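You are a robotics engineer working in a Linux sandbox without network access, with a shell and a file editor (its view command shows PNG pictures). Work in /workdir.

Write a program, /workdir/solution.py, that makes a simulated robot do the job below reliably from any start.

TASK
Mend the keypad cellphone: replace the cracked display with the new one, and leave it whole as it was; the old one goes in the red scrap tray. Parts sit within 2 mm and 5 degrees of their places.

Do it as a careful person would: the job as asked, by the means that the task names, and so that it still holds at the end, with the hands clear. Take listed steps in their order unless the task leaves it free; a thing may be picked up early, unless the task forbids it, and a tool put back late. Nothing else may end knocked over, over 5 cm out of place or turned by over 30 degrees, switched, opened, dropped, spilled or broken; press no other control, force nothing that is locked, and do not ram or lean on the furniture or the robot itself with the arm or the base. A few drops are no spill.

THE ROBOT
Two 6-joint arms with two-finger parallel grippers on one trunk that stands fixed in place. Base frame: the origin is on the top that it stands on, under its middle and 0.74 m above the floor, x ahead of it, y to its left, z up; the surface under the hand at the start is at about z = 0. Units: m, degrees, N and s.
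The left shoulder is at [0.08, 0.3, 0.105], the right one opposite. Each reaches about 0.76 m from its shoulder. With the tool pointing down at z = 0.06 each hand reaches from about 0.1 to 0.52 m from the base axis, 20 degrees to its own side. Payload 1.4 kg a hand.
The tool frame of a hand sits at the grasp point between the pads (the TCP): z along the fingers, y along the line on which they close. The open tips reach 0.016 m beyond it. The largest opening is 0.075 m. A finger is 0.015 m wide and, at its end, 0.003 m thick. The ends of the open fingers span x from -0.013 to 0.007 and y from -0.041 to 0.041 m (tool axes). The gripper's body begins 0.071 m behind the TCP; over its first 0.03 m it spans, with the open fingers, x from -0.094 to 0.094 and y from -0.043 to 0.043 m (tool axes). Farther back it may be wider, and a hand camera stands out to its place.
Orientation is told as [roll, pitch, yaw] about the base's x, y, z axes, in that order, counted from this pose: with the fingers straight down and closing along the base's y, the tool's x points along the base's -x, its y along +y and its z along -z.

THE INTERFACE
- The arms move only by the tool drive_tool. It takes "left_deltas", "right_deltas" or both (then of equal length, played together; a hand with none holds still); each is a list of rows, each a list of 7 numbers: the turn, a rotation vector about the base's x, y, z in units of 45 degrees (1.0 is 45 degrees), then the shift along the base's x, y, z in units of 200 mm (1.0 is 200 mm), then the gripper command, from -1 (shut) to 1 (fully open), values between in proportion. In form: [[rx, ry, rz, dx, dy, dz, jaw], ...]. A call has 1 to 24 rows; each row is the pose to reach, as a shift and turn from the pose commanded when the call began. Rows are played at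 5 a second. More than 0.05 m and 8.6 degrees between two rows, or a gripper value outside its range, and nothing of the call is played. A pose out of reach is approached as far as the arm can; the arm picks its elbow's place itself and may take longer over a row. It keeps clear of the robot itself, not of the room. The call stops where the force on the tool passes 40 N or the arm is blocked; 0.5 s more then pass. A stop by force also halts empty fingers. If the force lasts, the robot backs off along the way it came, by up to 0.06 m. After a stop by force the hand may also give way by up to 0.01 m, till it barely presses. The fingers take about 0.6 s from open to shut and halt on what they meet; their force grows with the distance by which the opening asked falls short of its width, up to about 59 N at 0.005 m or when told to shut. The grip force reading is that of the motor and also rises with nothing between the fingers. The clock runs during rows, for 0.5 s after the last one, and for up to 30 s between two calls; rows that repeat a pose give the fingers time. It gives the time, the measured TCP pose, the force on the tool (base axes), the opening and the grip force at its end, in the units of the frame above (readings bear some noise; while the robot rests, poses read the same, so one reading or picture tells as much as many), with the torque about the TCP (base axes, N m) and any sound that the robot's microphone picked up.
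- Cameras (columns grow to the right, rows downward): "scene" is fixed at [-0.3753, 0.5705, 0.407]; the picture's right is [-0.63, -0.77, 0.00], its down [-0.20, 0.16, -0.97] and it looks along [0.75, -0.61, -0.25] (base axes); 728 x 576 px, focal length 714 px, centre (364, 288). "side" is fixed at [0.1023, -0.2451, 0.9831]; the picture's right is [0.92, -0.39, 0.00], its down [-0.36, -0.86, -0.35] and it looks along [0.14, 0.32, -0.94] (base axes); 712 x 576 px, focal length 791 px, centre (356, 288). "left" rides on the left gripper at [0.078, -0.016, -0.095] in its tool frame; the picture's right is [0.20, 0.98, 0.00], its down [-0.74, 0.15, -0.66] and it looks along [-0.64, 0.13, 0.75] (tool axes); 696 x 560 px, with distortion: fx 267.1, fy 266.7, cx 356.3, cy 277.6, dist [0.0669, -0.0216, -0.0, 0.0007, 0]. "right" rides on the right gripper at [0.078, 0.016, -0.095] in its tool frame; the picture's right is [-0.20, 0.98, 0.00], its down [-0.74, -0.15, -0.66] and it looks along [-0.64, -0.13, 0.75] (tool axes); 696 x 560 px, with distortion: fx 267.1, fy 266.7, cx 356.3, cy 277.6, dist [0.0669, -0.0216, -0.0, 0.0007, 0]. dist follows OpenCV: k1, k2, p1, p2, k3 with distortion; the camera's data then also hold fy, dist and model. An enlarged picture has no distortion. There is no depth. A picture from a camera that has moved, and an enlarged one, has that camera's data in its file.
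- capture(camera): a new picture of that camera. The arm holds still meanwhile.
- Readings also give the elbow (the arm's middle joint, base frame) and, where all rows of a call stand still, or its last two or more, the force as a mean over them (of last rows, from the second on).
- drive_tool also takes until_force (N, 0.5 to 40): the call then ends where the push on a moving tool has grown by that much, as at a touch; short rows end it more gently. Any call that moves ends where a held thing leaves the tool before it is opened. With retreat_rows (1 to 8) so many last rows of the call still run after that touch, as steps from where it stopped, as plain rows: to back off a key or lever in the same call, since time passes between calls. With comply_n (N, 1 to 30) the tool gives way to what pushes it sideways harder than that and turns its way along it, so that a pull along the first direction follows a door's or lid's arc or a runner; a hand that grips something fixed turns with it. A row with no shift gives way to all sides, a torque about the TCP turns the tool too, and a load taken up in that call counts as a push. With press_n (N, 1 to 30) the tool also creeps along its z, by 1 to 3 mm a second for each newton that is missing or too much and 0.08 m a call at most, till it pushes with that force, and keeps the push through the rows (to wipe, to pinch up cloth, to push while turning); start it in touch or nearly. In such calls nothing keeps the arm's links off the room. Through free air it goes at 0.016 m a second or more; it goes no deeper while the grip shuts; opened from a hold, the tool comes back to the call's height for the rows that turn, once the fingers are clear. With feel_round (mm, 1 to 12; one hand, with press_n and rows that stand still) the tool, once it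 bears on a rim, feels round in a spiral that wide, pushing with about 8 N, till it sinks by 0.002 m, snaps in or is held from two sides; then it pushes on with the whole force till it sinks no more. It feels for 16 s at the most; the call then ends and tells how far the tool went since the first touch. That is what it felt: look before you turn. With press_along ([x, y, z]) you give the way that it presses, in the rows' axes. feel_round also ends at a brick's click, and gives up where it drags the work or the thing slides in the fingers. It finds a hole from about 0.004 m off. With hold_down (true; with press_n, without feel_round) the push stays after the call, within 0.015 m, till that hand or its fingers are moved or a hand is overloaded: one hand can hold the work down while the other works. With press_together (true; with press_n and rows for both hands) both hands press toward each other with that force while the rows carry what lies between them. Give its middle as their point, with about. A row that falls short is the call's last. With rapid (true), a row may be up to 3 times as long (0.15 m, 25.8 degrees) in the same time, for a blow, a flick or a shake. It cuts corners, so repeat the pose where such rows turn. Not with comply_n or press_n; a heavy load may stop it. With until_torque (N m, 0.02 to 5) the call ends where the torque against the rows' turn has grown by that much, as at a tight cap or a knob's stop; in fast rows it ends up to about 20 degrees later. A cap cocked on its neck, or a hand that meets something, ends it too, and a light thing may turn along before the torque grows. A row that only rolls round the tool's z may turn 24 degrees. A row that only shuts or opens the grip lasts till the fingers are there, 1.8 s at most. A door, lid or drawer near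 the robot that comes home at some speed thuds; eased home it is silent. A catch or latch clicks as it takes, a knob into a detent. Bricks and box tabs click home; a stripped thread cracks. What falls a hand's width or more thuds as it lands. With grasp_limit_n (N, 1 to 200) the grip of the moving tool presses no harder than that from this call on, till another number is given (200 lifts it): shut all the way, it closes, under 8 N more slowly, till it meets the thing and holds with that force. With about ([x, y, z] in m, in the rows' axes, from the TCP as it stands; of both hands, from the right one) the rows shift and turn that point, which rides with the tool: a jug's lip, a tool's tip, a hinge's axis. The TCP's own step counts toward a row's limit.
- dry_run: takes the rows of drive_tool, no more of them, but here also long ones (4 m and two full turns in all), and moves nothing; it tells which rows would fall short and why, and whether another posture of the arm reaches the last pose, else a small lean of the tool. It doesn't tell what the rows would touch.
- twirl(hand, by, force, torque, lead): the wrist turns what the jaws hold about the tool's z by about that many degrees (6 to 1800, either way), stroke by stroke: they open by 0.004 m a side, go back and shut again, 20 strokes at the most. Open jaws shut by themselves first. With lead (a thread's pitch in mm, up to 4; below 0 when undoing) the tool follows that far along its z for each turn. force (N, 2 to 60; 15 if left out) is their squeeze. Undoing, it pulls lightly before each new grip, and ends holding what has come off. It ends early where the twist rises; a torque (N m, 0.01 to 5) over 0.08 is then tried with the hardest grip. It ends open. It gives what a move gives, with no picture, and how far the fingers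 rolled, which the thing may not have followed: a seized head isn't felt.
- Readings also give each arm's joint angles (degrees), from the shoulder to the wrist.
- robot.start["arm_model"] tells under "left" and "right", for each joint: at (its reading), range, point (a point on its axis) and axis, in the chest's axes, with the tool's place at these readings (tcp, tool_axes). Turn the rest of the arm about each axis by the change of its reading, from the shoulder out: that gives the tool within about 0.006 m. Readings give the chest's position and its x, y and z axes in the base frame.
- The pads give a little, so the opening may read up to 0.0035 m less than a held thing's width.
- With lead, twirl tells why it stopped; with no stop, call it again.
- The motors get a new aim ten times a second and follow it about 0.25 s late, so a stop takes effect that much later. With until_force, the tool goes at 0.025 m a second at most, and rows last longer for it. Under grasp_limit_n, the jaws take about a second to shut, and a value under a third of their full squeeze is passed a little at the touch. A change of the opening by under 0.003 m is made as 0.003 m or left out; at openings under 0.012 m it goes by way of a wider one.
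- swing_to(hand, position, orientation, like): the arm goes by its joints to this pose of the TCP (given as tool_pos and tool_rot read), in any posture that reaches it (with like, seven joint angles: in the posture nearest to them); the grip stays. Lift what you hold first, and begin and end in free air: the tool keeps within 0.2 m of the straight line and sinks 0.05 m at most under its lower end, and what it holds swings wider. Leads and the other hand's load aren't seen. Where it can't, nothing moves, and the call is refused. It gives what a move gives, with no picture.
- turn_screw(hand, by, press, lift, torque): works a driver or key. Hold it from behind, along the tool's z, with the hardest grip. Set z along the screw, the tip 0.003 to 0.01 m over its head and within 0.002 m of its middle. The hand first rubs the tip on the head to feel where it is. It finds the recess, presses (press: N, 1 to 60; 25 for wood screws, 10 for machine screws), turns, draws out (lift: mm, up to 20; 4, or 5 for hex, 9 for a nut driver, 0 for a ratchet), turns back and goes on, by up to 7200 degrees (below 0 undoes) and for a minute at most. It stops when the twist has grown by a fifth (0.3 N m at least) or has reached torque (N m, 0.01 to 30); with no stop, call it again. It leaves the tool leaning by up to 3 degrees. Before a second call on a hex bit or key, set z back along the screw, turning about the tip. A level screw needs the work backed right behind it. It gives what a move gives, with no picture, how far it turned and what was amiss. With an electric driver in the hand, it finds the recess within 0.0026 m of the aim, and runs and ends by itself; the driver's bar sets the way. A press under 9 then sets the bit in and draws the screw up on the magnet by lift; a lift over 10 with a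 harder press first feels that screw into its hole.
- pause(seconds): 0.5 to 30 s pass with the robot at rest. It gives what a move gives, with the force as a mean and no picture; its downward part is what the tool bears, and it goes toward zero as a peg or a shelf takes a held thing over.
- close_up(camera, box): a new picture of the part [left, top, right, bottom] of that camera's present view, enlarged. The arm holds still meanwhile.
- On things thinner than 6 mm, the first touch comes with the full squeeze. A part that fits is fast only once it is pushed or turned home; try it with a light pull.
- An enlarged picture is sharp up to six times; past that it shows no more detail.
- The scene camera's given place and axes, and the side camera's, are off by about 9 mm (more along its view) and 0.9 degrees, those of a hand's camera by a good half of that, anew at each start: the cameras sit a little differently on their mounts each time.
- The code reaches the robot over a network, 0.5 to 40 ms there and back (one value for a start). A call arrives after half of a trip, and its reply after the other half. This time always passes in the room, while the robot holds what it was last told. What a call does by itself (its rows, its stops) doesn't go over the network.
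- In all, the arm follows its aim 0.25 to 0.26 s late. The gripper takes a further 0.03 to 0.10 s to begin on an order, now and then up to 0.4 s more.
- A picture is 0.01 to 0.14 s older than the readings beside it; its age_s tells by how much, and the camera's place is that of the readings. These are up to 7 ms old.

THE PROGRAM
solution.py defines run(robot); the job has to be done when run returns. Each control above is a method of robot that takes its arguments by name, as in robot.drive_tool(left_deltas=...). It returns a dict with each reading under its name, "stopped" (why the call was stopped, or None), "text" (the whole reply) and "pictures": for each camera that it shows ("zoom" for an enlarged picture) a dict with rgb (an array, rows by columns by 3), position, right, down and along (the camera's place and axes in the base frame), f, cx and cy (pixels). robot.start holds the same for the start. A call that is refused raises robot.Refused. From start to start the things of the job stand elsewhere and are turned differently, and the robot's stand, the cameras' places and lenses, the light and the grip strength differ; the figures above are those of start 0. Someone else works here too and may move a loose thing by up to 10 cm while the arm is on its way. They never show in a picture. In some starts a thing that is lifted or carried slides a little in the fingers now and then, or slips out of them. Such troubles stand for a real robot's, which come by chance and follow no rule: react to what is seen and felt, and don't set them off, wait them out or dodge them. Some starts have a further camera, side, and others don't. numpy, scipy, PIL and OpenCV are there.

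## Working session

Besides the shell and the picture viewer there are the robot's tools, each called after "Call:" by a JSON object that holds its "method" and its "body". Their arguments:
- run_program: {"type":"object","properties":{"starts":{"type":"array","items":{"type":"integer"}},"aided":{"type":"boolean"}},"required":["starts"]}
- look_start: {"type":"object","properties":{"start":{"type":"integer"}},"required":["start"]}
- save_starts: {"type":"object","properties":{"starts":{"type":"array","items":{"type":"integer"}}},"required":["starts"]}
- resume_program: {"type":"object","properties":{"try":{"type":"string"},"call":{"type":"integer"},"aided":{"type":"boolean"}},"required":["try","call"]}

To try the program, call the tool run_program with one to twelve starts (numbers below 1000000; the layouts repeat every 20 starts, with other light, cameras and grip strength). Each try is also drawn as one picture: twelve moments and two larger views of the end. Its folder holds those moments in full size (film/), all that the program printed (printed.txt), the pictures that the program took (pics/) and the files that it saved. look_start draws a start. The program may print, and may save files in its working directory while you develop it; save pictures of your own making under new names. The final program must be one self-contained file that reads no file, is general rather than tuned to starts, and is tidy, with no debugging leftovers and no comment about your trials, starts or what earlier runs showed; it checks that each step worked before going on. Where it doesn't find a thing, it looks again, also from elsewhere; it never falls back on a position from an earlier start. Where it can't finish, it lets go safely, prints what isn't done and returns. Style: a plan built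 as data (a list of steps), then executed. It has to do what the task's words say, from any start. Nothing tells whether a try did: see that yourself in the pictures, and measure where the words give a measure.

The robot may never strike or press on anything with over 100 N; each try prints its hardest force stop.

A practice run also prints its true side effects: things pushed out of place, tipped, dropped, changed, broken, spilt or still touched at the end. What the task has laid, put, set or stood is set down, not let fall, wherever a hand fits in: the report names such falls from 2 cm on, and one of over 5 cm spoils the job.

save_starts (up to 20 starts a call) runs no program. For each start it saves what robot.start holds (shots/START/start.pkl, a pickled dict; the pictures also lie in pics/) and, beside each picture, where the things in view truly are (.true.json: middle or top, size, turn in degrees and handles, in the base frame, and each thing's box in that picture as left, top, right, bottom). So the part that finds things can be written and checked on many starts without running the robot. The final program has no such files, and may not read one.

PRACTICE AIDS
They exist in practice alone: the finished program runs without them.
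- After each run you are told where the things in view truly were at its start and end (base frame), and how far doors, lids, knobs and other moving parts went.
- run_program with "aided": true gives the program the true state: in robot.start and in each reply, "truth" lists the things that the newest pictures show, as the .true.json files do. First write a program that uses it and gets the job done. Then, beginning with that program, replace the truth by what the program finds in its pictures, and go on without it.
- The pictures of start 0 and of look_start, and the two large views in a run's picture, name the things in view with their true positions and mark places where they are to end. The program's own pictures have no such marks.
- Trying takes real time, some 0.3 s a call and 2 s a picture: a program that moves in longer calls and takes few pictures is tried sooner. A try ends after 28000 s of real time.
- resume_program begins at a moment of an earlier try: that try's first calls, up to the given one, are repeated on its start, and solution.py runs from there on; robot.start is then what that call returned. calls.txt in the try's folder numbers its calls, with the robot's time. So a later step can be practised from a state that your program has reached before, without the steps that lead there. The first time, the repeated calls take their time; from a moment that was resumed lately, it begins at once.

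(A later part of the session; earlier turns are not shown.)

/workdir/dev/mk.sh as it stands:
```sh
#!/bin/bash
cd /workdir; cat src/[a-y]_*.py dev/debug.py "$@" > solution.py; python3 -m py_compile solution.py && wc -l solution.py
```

View /workdir/v/a.png

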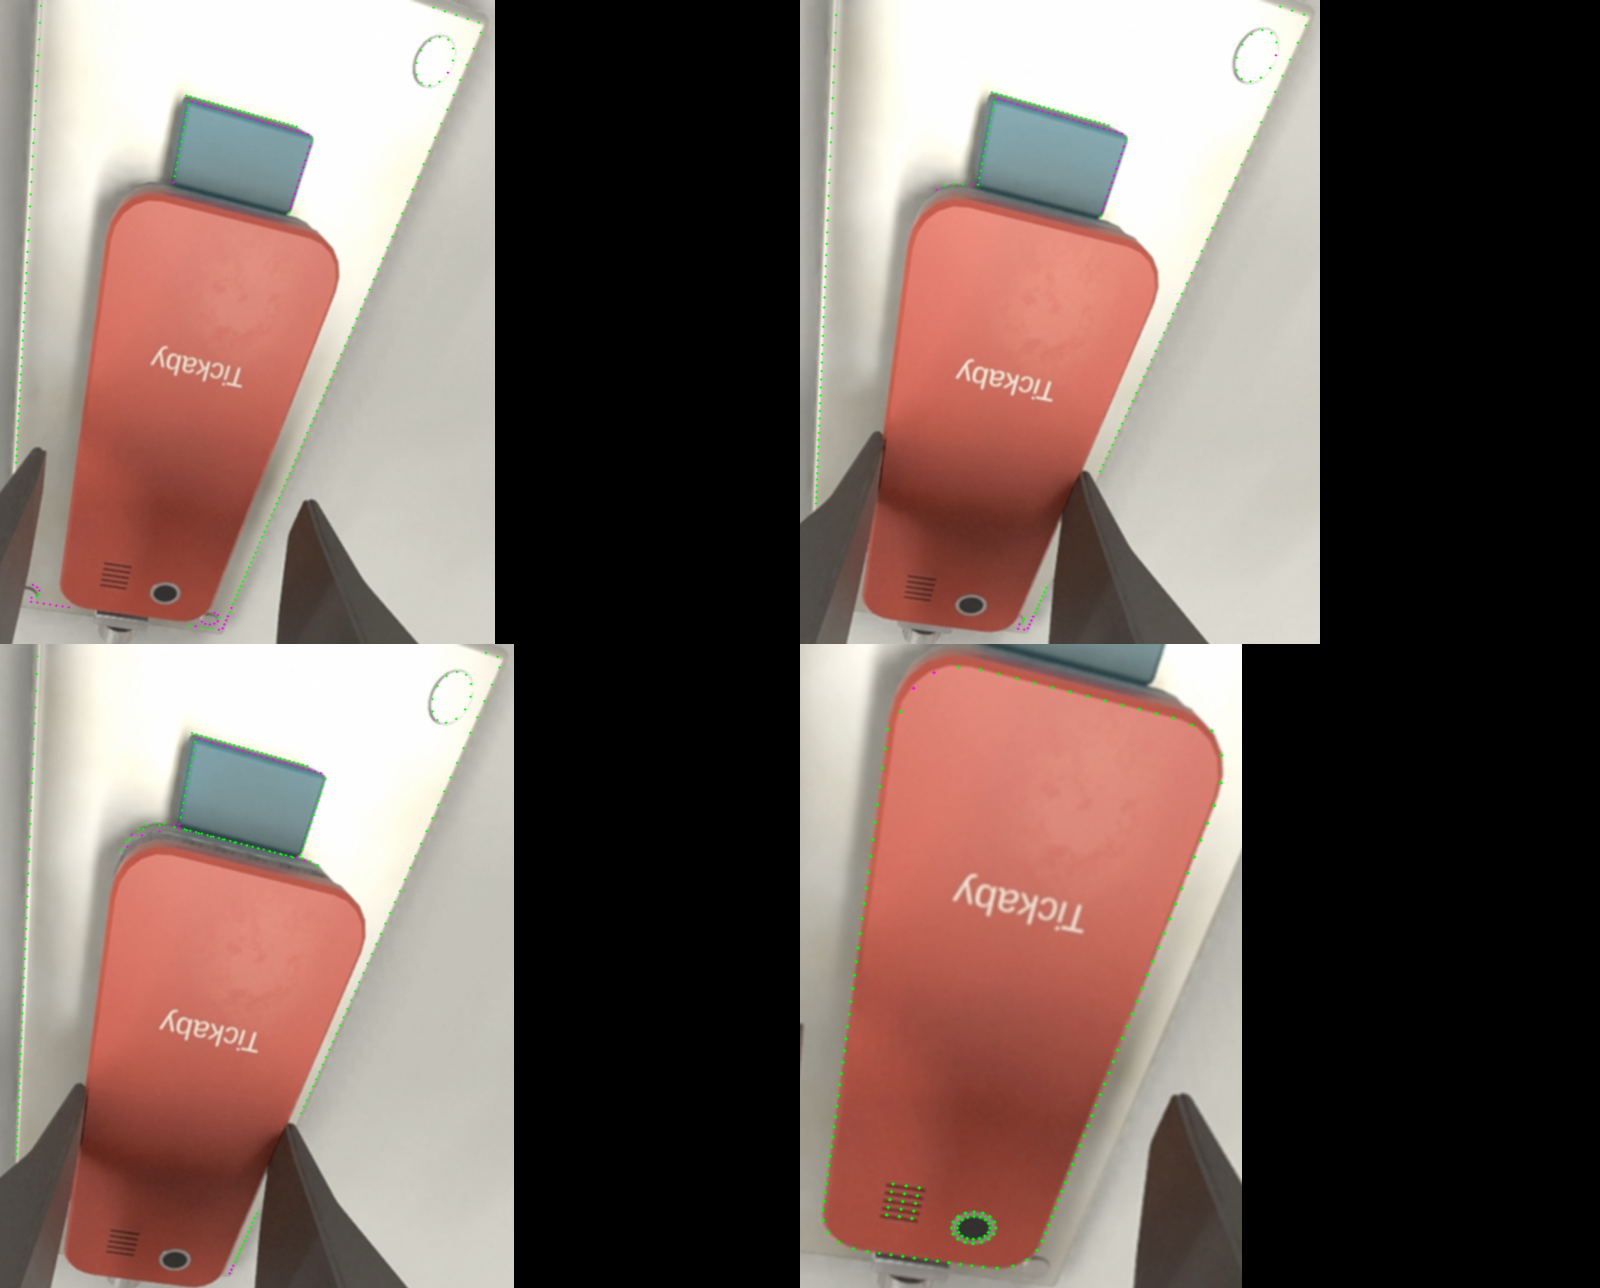

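```bash
cd /workdir && dev/mk.sh && df -h /workdir | tail -1 && du -sh runs
```

```text
1309 solution.py
/dev/vda        252G  7.8G   74G  10% /
6.0G	runs
```

Call:
{"method": "run_program", "body": {"starts": [46,41,53,55,56,57,58,59,74,60,61,62], "aided": true}}

```text
start 46: the program ran to its end; ended at 554 s after 368 calls; force stops 0; side effects: none; picture: runs/025_start46/film.png
truly, at the start (base frame, m): new display middle [0.227, 0.094, 0.014], turned -116.0 degrees; grey chassis middle [0.355, 0.16, 0.031], turned -90.0 degrees; red back cover middle [0.355, 0.16, 0.035], turned -90.0 degrees; scrap top [0.415, -0.07, 0.004], turned -90.0 degrees; ribbed parts rest middle [0.35, 0.385, 0.006], turned -90.0 degrees; red scrap tray middle [0.415, -0.07, 0.013], turned -90.0 degrees; leaflet middle [0.625, 0.124, 0.133], turned -104.0 degrees; spare part rest middle [0.227, 0.094, 0.006], turned -116.0 degrees
truly, at the end (base frame, m): new display middle [0.355, 0.142, 0.025], turned -90.0 degrees; grey chassis middle [0.355, 0.16, 0.031], turned -90.0 degrees; red back cover middle [0.355, 0.16, 0.035], turned -90.0 degrees; cracked display middle [0.441, -0.084, 0.006], turned 103.0 degrees; scrap top [0.439, -0.086, 0.004], turned -78.0 degrees; ribbed parts rest middle [0.35, 0.385, 0.006], turned -90.0 degrees; spare part rest middle [0.227, 0.094, 0.006], turned -116.0 degrees; red scrap tray middle [0.439, -0.086, 0.013], turned -78.0 degrees; leaflet middle [0.627, 0.124, 0.133], turned -104.0 degrees
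The new display is in, the phone is whole again, and the cracked display lies in the scrap tray.
calls 368 t 553.6 cpu 53

start 41: the program ran to its end; ended at 519 s after 320 calls; force stops 0; side effects: none; picture: runs/025_start41/film.png
truly, at the start (base frame, m): new display middle [0.132, 0.017, 0.014], turned -120.0 degrees; grey chassis middle [0.255, 0.21, 0.031], turned -90.0 degrees; red back cover middle [0.255, 0.21, 0.035], turned -90.0 degrees; scrap top [0.315, -0.02, 0.004], turned -90.0 degrees; leaflet middle [0.528, 0.156, 0.133], turned -80.0 degrees; ribbed parts rest middle [0.25, 0.435, 0.006], turned -90.0 degrees; red scrap tray middle [0.315, -0.02, 0.013], turned -90.0 degrees; spare part rest middle [0.132, 0.017, 0.006], turned -120.0 degrees
truly, at the end (base frame, m): new display middle [0.255, 0.192, 0.025], turned -90.0 degrees; grey chassis middle [0.255, 0.21, 0.031], turned -90.0 degrees; red back cover middle [0.255, 0.21, 0.035], turned -90.0 degrees; cracked display middle [0.316, -0.023, 0.006], turned -90.0 degrees; scrap top [0.315, -0.02, 0.004], turned -90.0 degrees; ribbed parts rest middle [0.25, 0.435, 0.006], turned -90.0 degrees; leaflet middle [0.528, 0.156, 0.133], turned -80.0 degrees; red scrap tray middle [0.315, -0.02, 0.013], turned -90.0 degrees; spare part rest middle [0.133, 0.017, 0.006], turned -120.0 degrees
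The new display is in, the phone is whole again, and the cracked display lies in the scrap tray.
calls 320 t 519.1 cpu 46

start 53: the program ran to its end; ended at 609 s after 383 calls; force stops 0; side effects: none; picture: runs/025_start53/film.png
truly, at the start (base frame, m): new display middle [0.136, 0.044, 0.014], turned -101.0 degrees; grey chassis middle [0.255, 0.11, 0.031], turned -90.0 degrees; red back cover middle [0.255, 0.11, 0.035], turned -90.0 degrees; scrap top [0.315, -0.12, 0.004], turned -90.0 degrees; leaflet middle [0.545, 0.2, 0.133], turned -92.0 degrees; ribbed parts rest middle [0.25, 0.335, 0.006], turned -90.0 degrees; red scrap tray middle [0.315, -0.12, 0.013], turned -90.0 degrees; spare part rest middle [0.136, 0.044, 0.006], turned -101.0 degrees
truly, at the end (base frame, m): new display middle [0.255, 0.092, 0.025], turned -90.0 degrees; grey chassis middle [0.255, 0.11, 0.031], turned -90.0 degrees; red back cover middle [0.255, 0.11, 0.035], turned -90.0 degrees; cracked display middle [0.316, -0.118, 0.006], turned -89.0 degrees; scrap top [0.315, -0.12, 0.004], turned -90.0 degrees; ribbed parts rest middle [0.25, 0.335, 0.006], turned -90.0 degrees; red scrap tray middle [0.315, -0.12, 0.013], turned -90.0 degrees; leaflet middle [0.545, 0.2, 0.133], turned -92.0 degrees; spare part rest middle [0.136, 0.044, 0.006], turned -101.0 degrees
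171 discard cracked display !! the cracked display is not where it was
The new display is in, the phone is whole again, and the cracked display lies in the scrap tray.
calls 383 t 609.4 cpu 55

start 55: the program ran to its end; ended at 530 s after 361 calls; force stops 0; side effects: none; picture: runs/025_start55/film.png
truly, at the start (base frame, m): new display middle [0.184, 0.037, 0.014], turned -120.0 degrees; grey chassis middle [0.305, 0.11, 0.031], turned -90.0 degrees; red back cover middle [0.305, 0.11, 0.035], turned -90.0 degrees; scrap top [0.365, -0.12, 0.004], turned -90.0 degrees; ribbed parts rest middle [0.3, 0.335, 0.006], turned -90.0 degrees; leaflet middle [0.565, 0.158, 0.133], turned -96.0 degrees; red scrap tray middle [0.365, -0.12, 0.013], turned -90.0 degrees; spare part rest middle [0.184, 0.037, 0.006], turned -120.0 degrees
truly, at the end (base frame, m): new display middle [0.305, 0.092, 0.025], turned -90.0 degrees; grey chassis middle [0.305, 0.11, 0.031], turned -90.0 degrees; red back cover middle [0.305, 0.11, 0.035], turned -90.0 degrees; cracked display middle [0.364, -0.12, 0.006], turned -90.0 degrees; scrap top [0.364, -0.12, 0.004], turned -90.0 degrees; ribbed parts rest middle [0.3, 0.335, 0.006], turned -90.0 degrees; red scrap tray middle [0.364, -0.12, 0.013], turned -90.0 degrees; leaflet middle [0.565, 0.158, 0.133], turned -96.0 degrees; spare part rest middle [0.184, 0.037, 0.006], turned -120.0 degrees
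159 discard cracked display !! the cracked display is not where it was
The new display is in, the phone is whole again, and the cracked display lies in the scrap tray.
calls 361 t 529.7 cpu 52

start 56: the program ran to its end; ended at 622 s after 386 calls; force stops 0; side effects: none; picture: runs/025_start56/film.png
truly, at the start (base frame, m): new display middle [0.121, -0.026, 0.014], turned -69.0 degrees; grey chassis middle [0.305, 0.06, 0.031], turned -90.0 degrees; red back cover middle [0.305, 0.06, 0.035], turned -90.0 degrees; scrap top [0.365, -0.17, 0.004], turned -90.0 degrees; ribbed parts rest middle [0.3, 0.285, 0.006], turned -90.0 degrees; red scrap tray middle [0.365, -0.17, 0.013], turned -90.0 degrees; leaflet middle [0.606, 0.095, 0.133], turned -86.0 degrees; spare part rest middle [0.121, -0.026, 0.006], turned -69.0 degrees
truly, at the end (base frame, m): new display middle [0.305, 0.042, 0.025], turned -90.0 degrees; long green board middle [0.306, 0.06, 0.029], turned -90.0 degrees; white battery middle [0.305, 0.057, 0.034], turned -90.0 degrees; grey chassis middle [0.305, 0.06, 0.031], turned -90.0 degrees; red back cover middle [0.305, 0.06, 0.035], turned -90.0 degrees; cracked display middle [0.368, -0.169, 0.006], turned -90.0 degrees; scrap top [0.365, -0.17, 0.004], turned -90.0 degrees; ribbed parts rest middle [0.3, 0.285, 0.006], turned -90.0 degrees; red scrap tray middle [0.365, -0.17, 0.013], turned -90.0 degrees; leaflet middle [0.606, 0.095, 0.133], turned -86.0 degrees; spare part rest middle [0.121, -0.026, 0.006], turned -69.0 degrees
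125 put_aside board  !! the board slipped from the fingers
The new display is in, the phone is whole again, and the cracked display lies in the scrap tray.
calls 386 t 622.2 cpu 60

start 57: the program ran to its end; ended at 551 s after 362 calls; force stops 0; side effects: none; picture: runs/025_start57/film.png
truly, at the start (base frame, m): new display middle [0.189, -0.057, 0.014], turned -116.0 degrees; grey chassis middle [0.305, 0.06, 0.031], turned -90.0 degrees; red back cover middle [0.305, 0.06, 0.035], turned -90.0 degrees; scrap top [0.365, -0.17, 0.004], turned -90.0 degrees; ribbed parts rest middle [0.3, 0.285, 0.006], turned -90.0 degrees; red scrap tray middle [0.365, -0.17, 0.013], turned -90.0 degrees; leaflet middle [0.57, 0.009, 0.133], turned -92.0 degrees; spare part rest middle [0.189, -0.057, 0.006], turned -116.0 degrees
truly, at the end (base frame, m): new display middle [0.305, 0.042, 0.025], turned -90.0 degrees; grey chassis middle [0.305, 0.06, 0.031], turned -90.0 degrees; red back cover middle [0.305, 0.06, 0.035], turned -90.0 degrees; cracked display middle [0.368, -0.168, 0.006], turned -90.0 degrees; scrap top [0.365, -0.17, 0.004], turned -90.0 degrees; ribbed parts rest middle [0.3, 0.285, 0.006], turned -90.0 degrees; red scrap tray middle [0.365, -0.17, 0.013], turned -90.0 degrees; spare part rest middle [0.189, -0.057, 0.006], turned -116.0 degrees; leaflet middle [0.57, 0.009, 0.133], turned -92.0 degrees
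158 discard cracked display !! the cracked display is not where it was
The new display is in, the phone is whole again, and the cracked display lies in the scrap tray.
calls 362 t 550.9 cpu 57

start 58: the program ran to its end; ended at 581 s after 381 calls; force stops 0; side effects: none; picture: runs/025_start58/film.png
truly, at the start (base frame, m): new display middle [0.215, -0.077, 0.014], turned -62.0 degrees; grey chassis middle [0.355, 0.01, 0.031], turned -90.0 degrees; red back cover middle [0.355, 0.01, 0.035], turned -90.0 degrees; scrap top [0.415, -0.22, 0.004], turned -90.0 degrees; red scrap tray middle [0.415, -0.22, 0.013], turned -90.0 degrees; ribbed parts rest middle [0.35, 0.235, 0.006], turned -90.0 degrees; spare part rest middle [0.215, -0.077, 0.006], turned -62.0 degrees; leaflet middle [0.63, -0.063, 0.133], turned -81.0 degrees
truly, at the end (base frame, m): new display middle [0.355, -0.008, 0.025], turned -90.0 degrees; grey chassis middle [0.355, 0.01, 0.031], turned -90.0 degrees; red back cover middle [0.355, 0.01, 0.035], turned -90.0 degrees; cracked display middle [0.417, -0.219, 0.006], turned -90.0 degrees; scrap top [0.415, -0.22, 0.004], turned -90.0 degrees; ribbed parts rest middle [0.35, 0.235, 0.006], turned -90.0 degrees; red scrap tray middle [0.415, -0.22, 0.013], turned -90.0 degrees; spare part rest middle [0.215, -0.076, 0.006], turned -62.0 degrees; leaflet middle [0.63, -0.063, 0.133], turned -81.0 degrees
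The new display is in, the phone is whole again, and the cracked display lies in the scrap tray.
calls 381 t 580.8 cpu 56

start 59: the program ran to its end; ended at 533 s after 359 calls; force stops 0; side effects: none; picture: runs/025_start59/film.png
truly, at the start (base frame, m): new display middle [0.236, 0.005, 0.014], turned -111.0 degrees; grey chassis middle [0.355, 0.11, 0.031], turned -90.0 degrees; red back cover middle [0.355, 0.11, 0.035], turned -90.0 degrees; scrap top [0.415, -0.12, 0.004], turned -90.0 degrees; ribbed parts rest middle [0.35, 0.335, 0.006], turned -90.0 degrees; red scrap tray middle [0.415, -0.12, 0.013], turned -90.0 degrees; leaflet middle [0.627, 0.161, 0.133], turned -89.0 degrees; spare part rest middle [0.236, 0.005, 0.006], turned -111.0 degrees
truly, at the end (base frame, m): new display middle [0.355, 0.092, 0.025], turned -90.0 degrees; grey chassis middle [0.355, 0.11, 0.031], turned -90.0 degrees; red back cover middle [0.355, 0.11, 0.035], turned -90.0 degrees; cracked display middle [0.418, -0.117, 0.006], turned -90.0 degrees; scrap top [0.415, -0.12, 0.004], turned -90.0 degrees; ribbed parts rest middle [0.35, 0.335, 0.006], turned -90.0 degrees; red scrap tray middle [0.415, -0.12, 0.013], turned -90.0 degrees; leaflet middle [0.627, 0.161, 0.133], turned -89.0 degrees; spare part rest middle [0.236, 0.005, 0.006], turned -111.0 degrees
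The new display is in, the phone is whole again, and the cracked display lies in the scrap tray.
calls 359 t 533.4 cpu 55

start 74: the program ran to its end; ended at 642 s after 397 calls; force stops 0; side effects: none; picture: runs/025_start74/film.png
truly, at the start (base frame, m): new display middle [0.232, -0.067, 0.014], turned -75.0 degrees; grey chassis middle [0.355, 0.11, 0.031], turned -90.0 degrees; red back cover middle [0.355, 0.11, 0.035], turned -90.0 degrees; scrap top [0.415, -0.12, 0.004], turned -90.0 degrees; ribbed parts rest middle [0.35, 0.335, 0.006], turned -90.0 degrees; red scrap tray middle [0.415, -0.12, 0.013], turned -90.0 degrees; spare part rest middle [0.232, -0.067, 0.006], turned -75.0 degrees; leaflet middle [0.634, 0.042, 0.133], turned -88.0 degrees
truly, at the end (base frame, m): new display middle [0.355, 0.092, 0.025], turned -90.0 degrees; grey chassis middle [0.355, 0.11, 0.031], turned -90.0 degrees; red back cover middle [0.355, 0.11, 0.035], turned -90.0 degrees; cracked display middle [0.416, -0.118, 0.006], turned -90.0 degrees; scrap top [0.415, -0.12, 0.004], turned -90.0 degrees; ribbed parts rest middle [0.35, 0.335, 0.006], turned -90.0 degrees; red scrap tray middle [0.415, -0.12, 0.013], turned -90.0 degrees; spare part rest middle [0.232, -0.067, 0.006], turned -74.0 degrees; leaflet middle [0.634, 0.042, 0.133], turned -88.0 degrees
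47 put_aside back cover  !! the back cover slipped from the fingers
The new display is in, the phone is whole again, and the cracked display lies in the scrap tray.
calls 397 t 641.7 cpu 60

start 60: the program ran to its end; ended at 621 s after 399 calls; force stops 0; side effects: none; picture: runs/025_start60/film.png
truly, at the start (base frame, m): new display middle [0.192, 0.005, 0.014], turned -107.0 degrees; grey chassis middle [0.305, 0.11, 0.031], turned -90.0 degrees; red back cover middle [0.305, 0.11, 0.035], turned -90.0 degrees; scrap top [0.365, -0.12, 0.004], turned -90.0 degrees; ribbed parts rest middle [0.3, 0.335, 0.006], turned -90.0 degrees; leaflet middle [0.567, 0.212, 0.133], turned -77.0 degrees; red scrap tray middle [0.365, -0.12, 0.013], turned -90.0 degrees; spare part rest middle [0.192, 0.005, 0.006], turned -107.0 degrees
truly, at the end (base frame, m): new display middle [0.305, 0.092, 0.025], turned -90.0 degrees; grey chassis middle [0.305, 0.11, 0.031], turned -90.0 degrees; red back cover middle [0.305, 0.11, 0.035], turned -90.0 degrees; cracked display middle [0.366, -0.12, 0.006], turned 90.0 degrees; scrap top [0.365, -0.12, 0.004], turned -90.0 degrees; ribbed parts rest middle [0.3, 0.335, 0.006], turned -90.0 degrees; red scrap tray middle [0.365, -0.12, 0.013], turned -90.0 degrees; leaflet middle [0.567, 0.212, 0.133], turned -77.0 degrees; spare part rest middle [0.192, 0.005, 0.006], turned -107.0 degrees
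259 put_in chassis !! the chassis is not where it was
The new display is in, the phone is whole again, and the cracked display lies in the scrap tray.
calls 399 t 621.0 cpu 86

start 61: the program ran to its end; ended at 553 s after 340 calls; force stops 0; side effects: none; picture: runs/025_start61/film.png
truly, at the start (base frame, m): new display middle [0.132, 0.017, 0.014], turned -120.0 degrees; grey chassis middle [0.255, 0.21, 0.031], turned -90.0 degrees; red back cover middle [0.255, 0.21, 0.035], turned -90.0 degrees; scrap top [0.315, -0.02, 0.004], turned -90.0 degrees; leaflet middle [0.528, 0.156, 0.133], turned -80.0 degrees; ribbed parts rest middle [0.25, 0.435, 0.006], turned -90.0 degrees; red scrap tray middle [0.315, -0.02, 0.013], turned -90.0 degrees; spare part rest middle [0.132, 0.017, 0.006], turned -120.0 degrees
truly, at the end (base frame, m): new display middle [0.255, 0.192, 0.025], turned -90.0 degrees; grey chassis middle [0.255, 0.21, 0.031], turned -90.0 degrees; red back cover middle [0.255, 0.21, 0.035], turned -90.0 degrees; cracked display middle [0.317, -0.021, 0.006], turned -90.0 degrees; scrap top [0.315, -0.02, 0.004], turned -90.0 degrees; ribbed parts rest middle [0.25, 0.435, 0.006], turned -90.0 degrees; leaflet middle [0.528, 0.156, 0.133], turned -80.0 degrees; red scrap tray middle [0.315, -0.02, 0.013], turned -90.0 degrees; spare part rest middle [0.132, 0.017, 0.006], turned -120.0 degrees
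The new display is in, the phone is whole again, and the cracked display lies in the scrap tray.
calls 340 t 552.6 cpu 49

start 62: the program ran to its end; ended at 537 s after 352 calls; force stops 0; side effects: none; picture: runs/025_start62/film.png
truly, at the start (base frame, m): new display middle [0.167, -0.149, 0.014], turned -127.0 degrees; grey chassis middle [0.355, 0.01, 0.031], turned -90.0 degrees; red back cover middle [0.355, 0.01, 0.035], turned -90.0 degrees; scrap top [0.415, -0.22, 0.004], turned -90.0 degrees; red scrap tray middle [0.415, -0.22, 0.013], turned -90.0 degrees; ribbed parts rest middle [0.35, 0.235, 0.006], turned -90.0 degrees; leaflet middle [0.579, 0.1, 0.133], turned -91.0 degrees; spare part rest middle [0.167, -0.149, 0.006], turned -127.0 degrees
truly, at the end (base frame, m): new display middle [0.355, -0.008, 0.025], turned -90.0 degrees; grey chassis middle [0.355, 0.01, 0.031], turned -90.0 degrees; red back cover middle [0.355, 0.01, 0.035], turned -90.0 degrees; cracked display middle [0.417, -0.219, 0.006], turned -90.0 degrees; scrap top [0.415, -0.22, 0.004], turned -90.0 degrees; ribbed parts rest middle [0.35, 0.235, 0.006], turned -90.0 degrees; red scrap tray middle [0.415, -0.22, 0.013], turned -90.0 degrees; spare part rest middle [0.167, -0.149, 0.006], turned -127.0 degrees; leaflet middle [0.579, 0.1, 0.133], turned -91.0 degrees
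The new display is in, the phone is whole again, and the cracked display lies in the scrap tray.
calls 352 t 537.0 cpu 54
```

```bash
cd /workdir && python3 dev/digest.py 025; awk '/== discard/{p=1} /== put_in new/{p=0} p' runs/025_start46/log.txt | grep -v "track" | sed 's/truth.*\(red scrap tray[^;]*\).*/truth \1/' | cut -c1-170 | sed 's/stopped in row/row/; s/(left hand).*//' | tail -52
```

```text
41 tilt 1 grasp 2 2 2 2 2 2 1 2 3 2 | guide 2+1 2+1 1+1 2+1 2+1 | seat 0.5/-0.2 0.7/-0.2 0.1/-0.1 0.2/0.2 0.1/0.1 | low |
46 tilt 5 grasp 3 2 4 2 4 2 3 2 3 3 3 | guide 3+0 4+1 5+1 3+1 1+1 | seat 0.5/0.0 0.5/0.1 0.2/-0.1 0.3/0.3 0.1/0.0 | low ribb62 |
53 tilt 2 grasp 3 3 3 1 4 0 3 2 1 3 2 3 | guide 3+1 2+1 2+1 3+1 9+1 | seat 0.3/-0.2 0.8/-0.1 0.1/-0.3 0.3/0.4 0.1/0.1 | low crac0 | 171:cracked display is not where it was
55 tilt 4 grasp 3 2 4 1 2 0 3 4 2 3 3 4 | guide 3+1 2+1 2+1 2+1 4+1 | seat 0.4/-0.1 0.5/-0.0 0.1/-0.1 0.2/0.3 0.1/0.1 | low crac4 | 159:cracked display is not where it was
56 tilt 5 grasp 4 2 3 2 1 3 3 2 2 2 3 2 | guide 4+1 4+1 6+1 2+1 2+1 | seat 0.6/0.4 0.6/0.0 0.1/-0.1 0.3/0.6 0.1/-0.2 | low | 125:board slipped from the fingers
57 tilt 3 grasp 2 3 3 2 2 0 3 2 2 2 2 3 | guide 3+0 4+1 3+1 3+1 7+1 | seat 0.3/-0.3 0.5/-0.1 0.1/-0.2 0.4/0.1 0.1/-0.3 | low crac2 | 158:cracked display is not where it was
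58 tilt 2 grasp 5 3 4 2 5 4 4 1 2 4 6 | guide 4+0 2+1 5+2 3+1 3+1 | seat 0.3/-0.1 0.6/0.3 0.2/-0.1 0.2/0.1 0.3/0.3 | low ribb65 |
59 tilt 6 grasp 4 4 3 1 3 4 3 1 2 3 4 | guide 4+0 1+1 2+1 2+1 5+1 | seat 0.3/-0.1 0.5/0.1 0.1/-0.1 0.2/0.2 0.0/0.0 | low |
60 tilt 2 grasp 5 2 3 2 2 3 3 1 0 3 3 4 | guide 3+1 4+1 4+1 3+1 5+1 | seat 0.3/-0.1 0.6/0.0 0.2/-0.2 0.2/0.3 0.1/0.1 | low chas26 | 259:chassis is not where it was
61 tilt 1 grasp 2 2 2 1 2 2 2 3 3 3 | guide 7+1 2+1 4+1 3+1 3+1 | seat 0.3/0.1 0.4/-0.0 0.1/-0.2 0.2/0.4 0.1/0.4 | low |
62 tilt 8 grasp 2 4 3 1 2 4 4 2 2 2 2 | guide 2+1 2+1 2+1 2+1 7+1 | seat 0.1/0.0 0.4/0.1 0.3/-0.1 0.2/0.3 0.2/0.0 | low ribb67 |
74 tilt 4 grasp 2 4 2 3 2 3 4 2 2 3 3 4 | guide 4+1 3+1 2+1 2+1 2+1 | seat 0.4/-0.1 0.7/0.0 0.1/-0.1 0.2/0.3 0.1/0.0 | low | 47:back cover slipped from the fingers
 153    l 10x[0.80 -0.67 -6.04 0.02 -0.13 -0.15]  T [352.30 131.80 41.31 0.21 -0.03 -90.31] F [-0.9, -0.1, 2.6] gap 41.2  
 155    l 10x[-0.11 -0.12 -0.61 0.05 0.12 -0.10]  T [351.90 131.30 40.85 -0.30 -0.18 -90.30] F [-0.4, -0.5, 2.1] gap 41.2  
 157    l 3x[0.00 0.00 -0.00 0.00 0.00 0.00] {'grasp_limit_n': 20} T [352.00 131.00 40.26 -0.25 -0.01 -90.41] F [-4.0, 1.9, 2.0] gap 34.0  
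 158    l 7x[-1.30 0.75 16.00 0.00 0.00 0.00]  SEAT [-0.50 0.06 12.10 -0.10 0.00 0.10] F [0.1, -0.4, -2.4] gap 34.0  
 159   search q159 cracked display 1.00/156 moved [0.65 -0.13 -0.39 -0.14 0.06 -0.10] at [352.02 131.56 34.71 -0.24 0.06 -90.45] 0.1s
 159 HOLD cracked display [0.04 0.01 0.24 -0.11 -0.07 0.15] tilt [1.66 4.34 0.00] shift [0.00 0.00 -1.74]
 159 -- lay left right t=232.8
 159 -- free_spot left right t=232.8
 160    l 5x[0.00 0.00 13.64 -0.00 0.00 0.00]  SEAT [-0.15 -0.44 25.91 -0.14 0.06 0.00] F [2.6, -2.6, -0.2] gap 34.0  
 161    l 11x[-91.66 -131.82 -0.56 -2.43 4.84 44.79]  T [261.60 -1.50 67.86 -0.00 -0.72 -46.21] F [0.6, 0.2, 1.4] gap 34.0  
 162    l 5x[-1.56 1.48 -35.21 0.37 0.60 0.86]  T [259.60 2.90 33.26 0.05 0.25 -45.37] F [0.0, -0.1, 1.2] gap 34.0  
 163    l 20x[0.00 0.00 -25.00 0.00 0.00 0.00] {'until_force': 5} T [257.50 2.10 18.16 0.17 0.34 -45.37] F [-1.7, 3.7, 0.2] gap 34.0 row 16 
 164    l 20x[0.00 0.00 -25.00 0.00 0.00 0.00] {'until_force': 5} T [257.70 2.30 18.06 0.17 0.34 -45.37] F [-0.4, -0.3, 2.4] gap 34.0 row 5 
 165    l 2x[0.00 0.00 2.00 0.00 0.00 0.00]  T [259.10 1.10 19.56 0.07 0.13 -45.18] F [-2.2, 3.0, -0.4] gap 34.0  
 166    l 3x[0.00 0.00 0.00 0.00 0.00 0.00]  T [258.60 1.20 19.46 0.08 0.13 -45.18] F [2.2, -3.7, 0.0] gap 47.2  
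 167    l 7x[-0.83 1.25 18.00 0.00 0.00 0.00]  T [258.60 1.60 35.66 -0.02 0.13 -45.18] F [-0.3, -0.6, -2.0] gap 47.2  
 168   search q168 cracked display 0.97/191 moved [0.41 0.08 -0.66 0.10 -0.67 -0.04] at [259.40 0.98 1.25 0.29 -0.46 -45.37] 0.2s
 168 -- pick_up cracked display right t=248.5
 168 -- grasp right cracked display cracked display t=248.5
 169    l 5x[0.00 0.00 44.34 0.00 -0.00 0.00]  T [258.70 3.40 79.96 -0.03 0.14 -45.08] F [0.5, -0.3, -1.7] gap 47.2  
 170    l 22x[67.30 343.39 48.30 4.49 0.72 -4.91]  T [326.60 343.70 129.86 -3.24 3.38 -49.38] F [3.0, -0.8, 0.7] gap 47.2  
 171    r 24x[-84.65 401.44 -80.59 4.32 -2.14 -96.71]  T [257.58 0.38 77.99 -0.54 -0.52 -44.68] F [3.1, 3.3, -0.5] gap 41.0  
 172    r 2x[0.00 0.00 0.00 0.00 0.00 0.00]  T [257.88 0.78 78.09 -0.34 -0.44 -44.89] F [2.7, 3.1, -0.1] gap 41.0  
 173   search q173 cracked display 0.88/172 moved [15.73 9.31 31.58 -0.66 -0.48 1.12] at [276.78 -3.61 33.01 -0.38 -0.95 -44.26] 0.4s
 174    r 5x[18.77 -4.11 1.91 -0.59 -0.58 0.57]  T [277.28 -1.22 82.49 0.34 -0.33 -45.39] F [-1.9, -3.2, -0.3] gap 41.0  
 175    r 5x[-0.74 -1.85 -16.09 -1.02 -0.01 1.07]  T [275.68 -4.62 67.09 -0.77 -1.20 -44.00] F [0.2, -0.3, 0.4] gap 41.0  
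 176   search q176 cracked display 0.96/191 moved [1.90 -0.13 -1.26 0.31 0.07 0.15] at [278.06 -5.05 31.78 -0.07 -0.88 -44.11] 0.3s
 177    r 10x[1.98 -0.08 -11.83 0.66 -0.19 -0.03]  T [277.78 -6.12 55.79 -0.17 -0.95 -43.82] F [-0.1, -0.3, 1.1] gap 41.0  
 179    r 10x[-0.10 1.44 -6.32 0.29 -0.10 -0.24]  T [277.18 -4.32 48.69 0.23 -0.66 -43.75] F [-0.5, -2.1, 0.4] gap 41.0  
 181    r 3x[0.00 0.00 -0.00 0.00 0.00 0.00] {'grasp_limit_n': 20} T [278.08 -2.92 48.89 0.33 -0.77 -43.84] F [0.3, -0.3, 0.7] gap 34.0  
 182    r 7x[-0.76 -1.29 16.00 0.00 0.00 0.00]  T [277.68 -3.82 61.59 0.03 -0.77 -43.84] F [0.9, 0.2, -2.2] gap 34.0  
 183   search q183 cracked display 0.99/156 moved [-0.38 1.55 0.65 -0.26 -0.05 0.67] at [277.42 -3.69 45.25 -0.26 -0.99 -43.39] 0.2s
 183 HOLD cracked display [0.57 0.01 -1.06 0.29 0.23 -0.45] tilt [1.01 5.38 0.00] shift [19.18 -41.32 29.69]
 183 -- lay_on right scrap tray t=274.3
 184    r 5x[0.00 0.00 4.41 -0.00 -0.00 -0.00]  T [277.88 -4.62 66.09 0.13 -0.77 -43.94] F [1.9, 1.0, -2.1] gap 34.0  
 185    r 24x[148.39 -82.34 -0.09 -10.93 -6.79 129.07]  T [417.08 -87.92 70.39 1.82 -0.16 83.77] F [0.8, 5.5, 9.5] gap 34.0  
 186    r 5x[4.76 -4.21 -0.00 -0.43 -0.17 4.58]  T [428.98 -90.62 69.79 0.86 -0.47 89.76] F [0.2, 0.8, 1.9] gap 34.0  
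 187   search q187 cracked display 0.88/155 moved [-0.44 0.29 1.25 0.15 1.46 -0.54] at [428.56 -91.44 54.70 0.73 0.76 89.69] 0.1s
 187   search q187 scrap tray 0.92/119 moved [-20.30 -23.72 3.51 -0.07 0.05 11.98] at [455.03 -111.74 30.74 -0.08 0.05 102.70] 0.2s
 188    r 5x[0.00 0.00 26.90 0.00 0.00 0.00]  T [430.68 -89.72 63.70 0.74 -0.70 89.74] F [-2.7, -2.0, -2.0] gap 34.0  
 189    r 5x[24.15 -21.45 2.30 -2.36 -1.16 12.33]  T [455.58 -112.02 66.30 0.29 0.17 102.08] F [-2.9, -1.5, -1.1] gap 34.0  
 190    r 5x[-0.75 0.85 -15.96 -0.06 -0.02 0.16]  T [452.38 -112.32 48.20 0.89 0.47 102.31] F [1.5, 1.6, -1.1] gap 34.0  
 191   search q191 cracked display 0.98/155 moved [0.23 -0.18 -0.52 -0.17 -0.07 -0.02] at [452.32 -113.21 32.59 0.59 1.63 102.22] 0.1s
 191   search q191 scrap tray 0.90/117 moved [1.65 -0.35 1.63 -2.16 -0.01 0.17] at [454.95 -110.03 1.63 -2.16 -0.01 102.87] 0.2s
 192    r 5x[0.85 2.31 -19.02 2.16 -2.34 0.81]  T [453.78 -109.22 28.16 0.15 -0.86 102.94] F [3.8, 3.2, -0.6] gap 34.0  
 193    r 20x[0.00 0.00 -25.00 0.00 0.00 0.00] {'until_force': 5} T [454.28 -110.72 22.76 -0.25 -0.99 102.92] F [-4.1, -2.7, -1.5] gap 34.0 row 10 (right hand)
 194    r 20x[0.00 0.00 -25.00 0.00 0.00 0.00] {'until_force': 5} T [455.08 -110.12 23.36 -0.54 -1.00 103.02] F [-3.8, -3.3, 0.0] gap 34.0 row 3 (right hand): 
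 195    r 2x[0.00 0.00 2.00 0.00 0.00 0.00]  T [455.98 -110.22 23.96 -0.74 -1.00 102.92] F [-2.2, -1.1, -1.2] gap 34.0  
 196    r 3x[0.00 0.00 0.00 0.00 0.00 0.00]  T [455.98 -110.12 24.26 -0.74 -1.01 103.02] F [1.2, 1.3, 0.9] gap 47.2  
 197    r 7x[-1.28 -0.78 18.00 0.00 0.00 0.00]  T [454.78 -109.52 39.26 -0.64 -1.00 103.12] F [0.2, 0.4, -1.8] gap 47.2  
 198   search q198 cracked display 1.00/162 moved [1.91 0.80 -2.24 3.20 -0.58 0.47] at [455.11 -108.93 6.07 2.16 -0.40 103.27] 0.3s
 198 truth red scrap tray [439.0, -86.0, 13.0] -78.0 0
```

```bash
cd /workdir && for s in 53:171 55:159 57:158; do d=runs/025_start${s%:*}; c=${s#*:}; echo $d; awk -v c=$c '$1>=c-8 && $1<=c+4' $d/log.txt | sed 's/truth.*\(cracked display[^;]*\).*/truth \1/' | cut -c1-170 | sed 's/stopped in row/row/; s/(left hand).*//' | grep -v "truth new"; done
```

```text
runs/025_start53
 163   search q163 cracked display 1.00/162 moved [-0.47 0.95 -0.92 0.21 -0.18 -0.11] at [220.02 -40.18 2.46 0.12 -0.05 -88.57] 0.3s
 163 -- pick_up cracked display right t=262.9
 163 -- grasp right cracked display cracked display t=262.9
 164    l 5x[0.00 0.00 45.45 -0.00 0.00 -0.00]  T [217.60 -36.10 80.05 -0.08 0.40 -88.91] F [-0.3, -0.2, -1.8] gap 47.1  
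 165    l 24x[108.30 382.89 49.20 1.90 0.17 38.90]  T [326.90 344.80 131.25 -0.81 1.85 -49.31] F [3.7, -0.9, 1.5] gap 47.1  
 166    l 1x[0.00 0.00 0.00 0.00 0.00 0.00]  T [326.90 344.80 131.25 -0.81 1.85 -49.31] F [2.4, 0.3, 1.2] gap 47.1  
 167    r 20x[-106.41 317.94 -43.83 2.86 -2.19 40.42]  T [220.49 -42.80 80.83 0.22 -0.01 91.28] F [0.5, -0.8, 0.8] gap 40.9  
 168   search q168 cracked display 0.99/191 moved [-2.31 -0.28 -5.27 -0.67 -0.79 -3.75] at [219.69 -37.88 -2.82 -0.55 -0.83 -92.32] 0.3s
 169    r 5x[-0.62 5.17 -0.83 -0.77 0.53 -3.60]  T [218.99 -34.80 80.03 0.33 0.35 87.99] F [-1.7, -2.8, -0.6] gap 40.9  
 170    r 5x[1.04 -2.60 -49.45 -0.47 0.24 -0.31]  T [217.29 -38.50 31.43 0.72 1.06 87.70] F [-1.2, -0.3, 1.8] gap 40.9  
 171   search q171 cracked display 0.00/191 moved [0.00 0.00 -0.00 0.00 0.00 0.00] at [219.69 -37.88 -2.82 -0.55 -0.83 -92.32] 0.4s
 171 !! Lost('the cracked display is not where it was')
 171 truth cracked display [169.0, -79.0, 2.0] -89.0 0
 171 == recover  t=278.7
 172    r 5x[-0.00 -0.00 48.57 0.00 -0.00 -0.00]  T [218.69 -37.40 77.83 0.72 1.15 87.70] F [-0.6, -0.1, -0.7] gap 40.9  
 172 -- find_again cracked display t=280.7
 172 -- find cracked display   t=280.7
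 173    r 9x[-22.12 -39.94 46.40 -1.38 -0.34 31.93]  T [197.29 -76.80 124.13 1.94 1.51 118.72] F [1.8, 3.2, 0.5] gap 40.9  
 174   search q174 cracked display 0.85/162 moved [8.77 33.78 -0.01 1.92 0.72 149.45] at [163.45 -85.34 -0.01 1.92 0.72 -91.83] 0.5s
 174   search q174 cracked display 0.83/162 moved [8.62 33.74 -13.67 2.33 0.81 149.41] at [163.56 -85.46 0.33 2.33 0.81 -91.87] 0.4s
 174   search q174 cracked display 0.83/162 moved [8.61 33.74 -27.66 2.32 0.86 149.37] at [163.56 -85.46 0.34 2.32 0.86 -91.91] 0.3s
 175   search q175 cracked display 1.00/162 moved [-0.82 -0.61 -2.29 -2.27 -1.09 0.53] at [162.94 -84.47 -2.30 -0.35 -0.39 -91.34] 0.3s
 175 truth cracked display [169.0, -79.0, 2.0] -89.0 0
 175 == discard cracked display t=283.0
 175 -- pick_up cracked display right t=283.0
 175 -- grasp right cracked display cracked display t=283.0
runs/025_start55
 151    l 7x[-0.75 1.30 18.00 0.00 0.00 0.00]  T [249.60 -27.60 35.86 -0.53 0.47 -88.51] F [-0.5, -0.4, -1.9] gap 47.2  
 152   search q152 cracked display 0.98/162 moved [0.05 0.22 -0.33 0.37 -0.40 0.15] at [250.10 -29.59 3.43 0.14 -0.23 -88.51] 0.3s
 152 -- pick_up cracked display right t=223.6
 152 -- grasp right cracked display cracked display t=223.6
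 153    l 5x[0.00 -0.00 44.14 -0.00 0.00 -0.00]  T [249.10 -26.80 81.06 -0.63 0.57 -88.51] F [0.5, 0.8, -1.8] gap 47.2  
 154    l 24x[76.80 373.69 49.60 2.31 -3.81 38.51]  T [327.70 345.40 131.06 2.47 2.45 -49.46] F [4.0, 0.4, 0.2] gap 47.2  
 155    r 20x[-68.60 314.97 -48.47 2.52 1.17 41.27]  T [249.36 -31.89 79.97 -0.51 0.70 91.90] F [-2.5, -4.1, -1.1] gap 40.9  
 156   search q156 cracked display 0.97/162 moved [-2.50 -1.04 -5.17 -0.21 0.09 1.59] at [249.01 -27.14 -1.75 -0.08 -0.15 -86.92] 0.4s
 157    r 5x[-0.33 4.80 0.03 0.55 0.60 1.17]  T [248.86 -26.99 80.77 0.08 -0.22 92.03] F [-2.3, -3.4, -1.1] gap 40.9  
 158    r 5x[0.19 -0.05 -49.12 -0.32 -0.04 1.06]  T [248.16 -27.59 32.67 0.51 0.32 93.11] F [0.1, -1.4, 1.2] gap 40.9  
 159   search q159 cracked display 0.04/187 moved [14.77 -10.10 0.11 -0.61 -0.21 180.00] at [239.72 -42.43 -1.60 -0.53 -0.06 93.07] 0.3s
 159 !! Lost('the cracked display is not where it was')
 159 truth cracked display [243.0, -87.0, 2.0] -90.0 0
 159 == recover  t=238.7
 160    r 5x[0.00 0.00 47.33 0.00 0.00 -0.00]  T [248.86 -25.69 75.87 0.41 0.32 93.31] F [0.1, 0.6, -3.2] gap 40.9  
 160 -- find_again cracked display t=240.6
 160 -- find cracked display   t=240.6
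 161    r 5x[0.00 0.00 4.13 -0.00 0.00 0.00]  T [248.76 -24.69 80.67 0.41 0.22 93.32] F [1.0, -0.4, -1.5] gap 40.9  
 162    r 7x[-35.45 -51.89 47.10 -0.48 -2.70 20.84]  T [211.66 -75.09 128.67 -1.21 1.06 113.60] F [1.5, 2.6, 1.9] gap 40.9  
 163   search q163 cracked display 0.89/162 moved [-15.17 -24.73 -3.00 0.27 -1.50 159.53] at [240.39 -79.10 -3.00 0.27 -1.50 -86.87] 0.5s
 163   search q163 cracked display 0.87/162 moved [-16.03 -24.03 -14.84 -1.83 1.84 159.79] at [240.09 -80.16 -0.84 -1.83 1.84 -86.62] 0.5s
 163   search q163 cracked display 0.86/162 moved [-16.23 -23.83 -28.18 -1.88 1.65 159.69] at [240.00 -80.43 -0.18 -1.88 1.65 -86.71] 0.4s
runs/025_start57
 150   search q150 cracked display 1.00/162 moved [0.20 -0.12 -15.12 0.39 0.16 -0.11] at [259.63 -119.37 1.21 -0.02 0.01 -178.36] 0.3s
 150 -- pick_up cracked display right t=227.5
 150 -- grasp right cracked display cracked display t=227.5
 151    l 5x[0.00 -0.00 30.77 0.00 0.00 0.00]  T [260.70 -118.50 83.83 -0.16 -0.35 -178.03] F [-2.5, 6.0, -2.2] gap 47.0  
 152    l 24x[84.08 439.13 41.72 1.74 -2.72 117.90]  T [344.60 319.60 122.63 1.32 -0.14 -61.31] F [3.7, -0.5, 0.6] gap 47.0  
 153    l 7x[-18.69 26.35 3.58 0.15 -0.16 10.10]  T [326.10 345.40 126.43 1.94 -0.34 -50.92] F [3.5, 0.4, 1.3] gap 47.0  
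 154    r 14x[-69.93 218.72 -49.88 0.13 0.61 -48.16]  T [261.05 -123.40 80.78 -0.47 0.11 2.00] F [2.0, 1.0, 0.3] gap 41.0  
 155   search q155 cracked display 0.99/191 moved [2.07 1.56 -1.26 -0.53 -0.45 2.63] at [257.60 -120.99 -0.05 -0.55 -0.44 -175.72] 0.4s
 156    r 5x[-3.30 2.25 -0.78 1.02 0.39 2.26]  T [258.45 -120.30 79.68 0.23 0.21 3.00] F [2.5, 2.3, 0.8] gap 41.0  
 157    r 5x[-0.57 -0.99 -46.34 0.32 0.26 1.27]  T [257.75 -121.30 34.28 0.81 0.21 4.40] F [-0.1, 0.4, 1.3] gap 41.0  
 158   search q158 cracked display 0.02/154 moved [-15.73 1.51 5.93 0.28 -0.37 91.59] at [273.44 -121.38 5.74 -0.14 0.19 -84.13] 0.4s
 158 !! Lost('the cracked display is not where it was')
 158 truth cracked display [198.0, -158.0, 2.0] -180.0 0
 158 == recover  t=243.4
 159    r 5x[-0.00 -0.00 45.72 -0.00 -0.00 -0.00]  T [258.75 -119.80 78.18 0.91 0.11 4.50] F [0.1, 0.8, -1.9] gap 41.0  
 159 -- find_again cracked display t=245.4
 159 -- find cracked display   t=245.4
 160    r 22x[7.71 6.53 51.90 0.28 -1.49 96.59]  T [265.35 -111.10 129.58 -0.09 -0.11 101.00] F [0.7, -0.6, -1.7] gap 41.0  
 161   search q161 cracked display 0.86/162 moved [-29.27 65.74 0.63 1.66 -1.87 84.05] at [206.40 -152.37 0.63 1.66 -1.87 -174.94] 0.5s
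 161   search q161 cracked display 0.86/162 moved [-29.39 65.63 -12.95 2.05 -1.48 83.97] at [206.53 -152.47 1.05 2.05 -1.48 -175.03] 0.4s
 161   search q161 cracked display 0.86/162 moved [-29.49 65.54 -26.62 2.27 -1.22 83.97] at [206.64 -152.55 1.38 2.27 -1.22 -175.03] 0.4s
 162   search q162 cracked display 0.97/162 moved [0.15 -0.03 -0.05 -1.21 1.23 -0.54] at [206.25 -152.35 0.59 0.46 -0.63 -175.45] 0.3s
 162 truth cracked display [198.0, -158.0, 2.0] -180.0 0
 162 == discard cracked display t=250.3
 162 -- pick_up cracked display right t=250.3
 162 -- grasp right cracked display cracked display t=250.3
```

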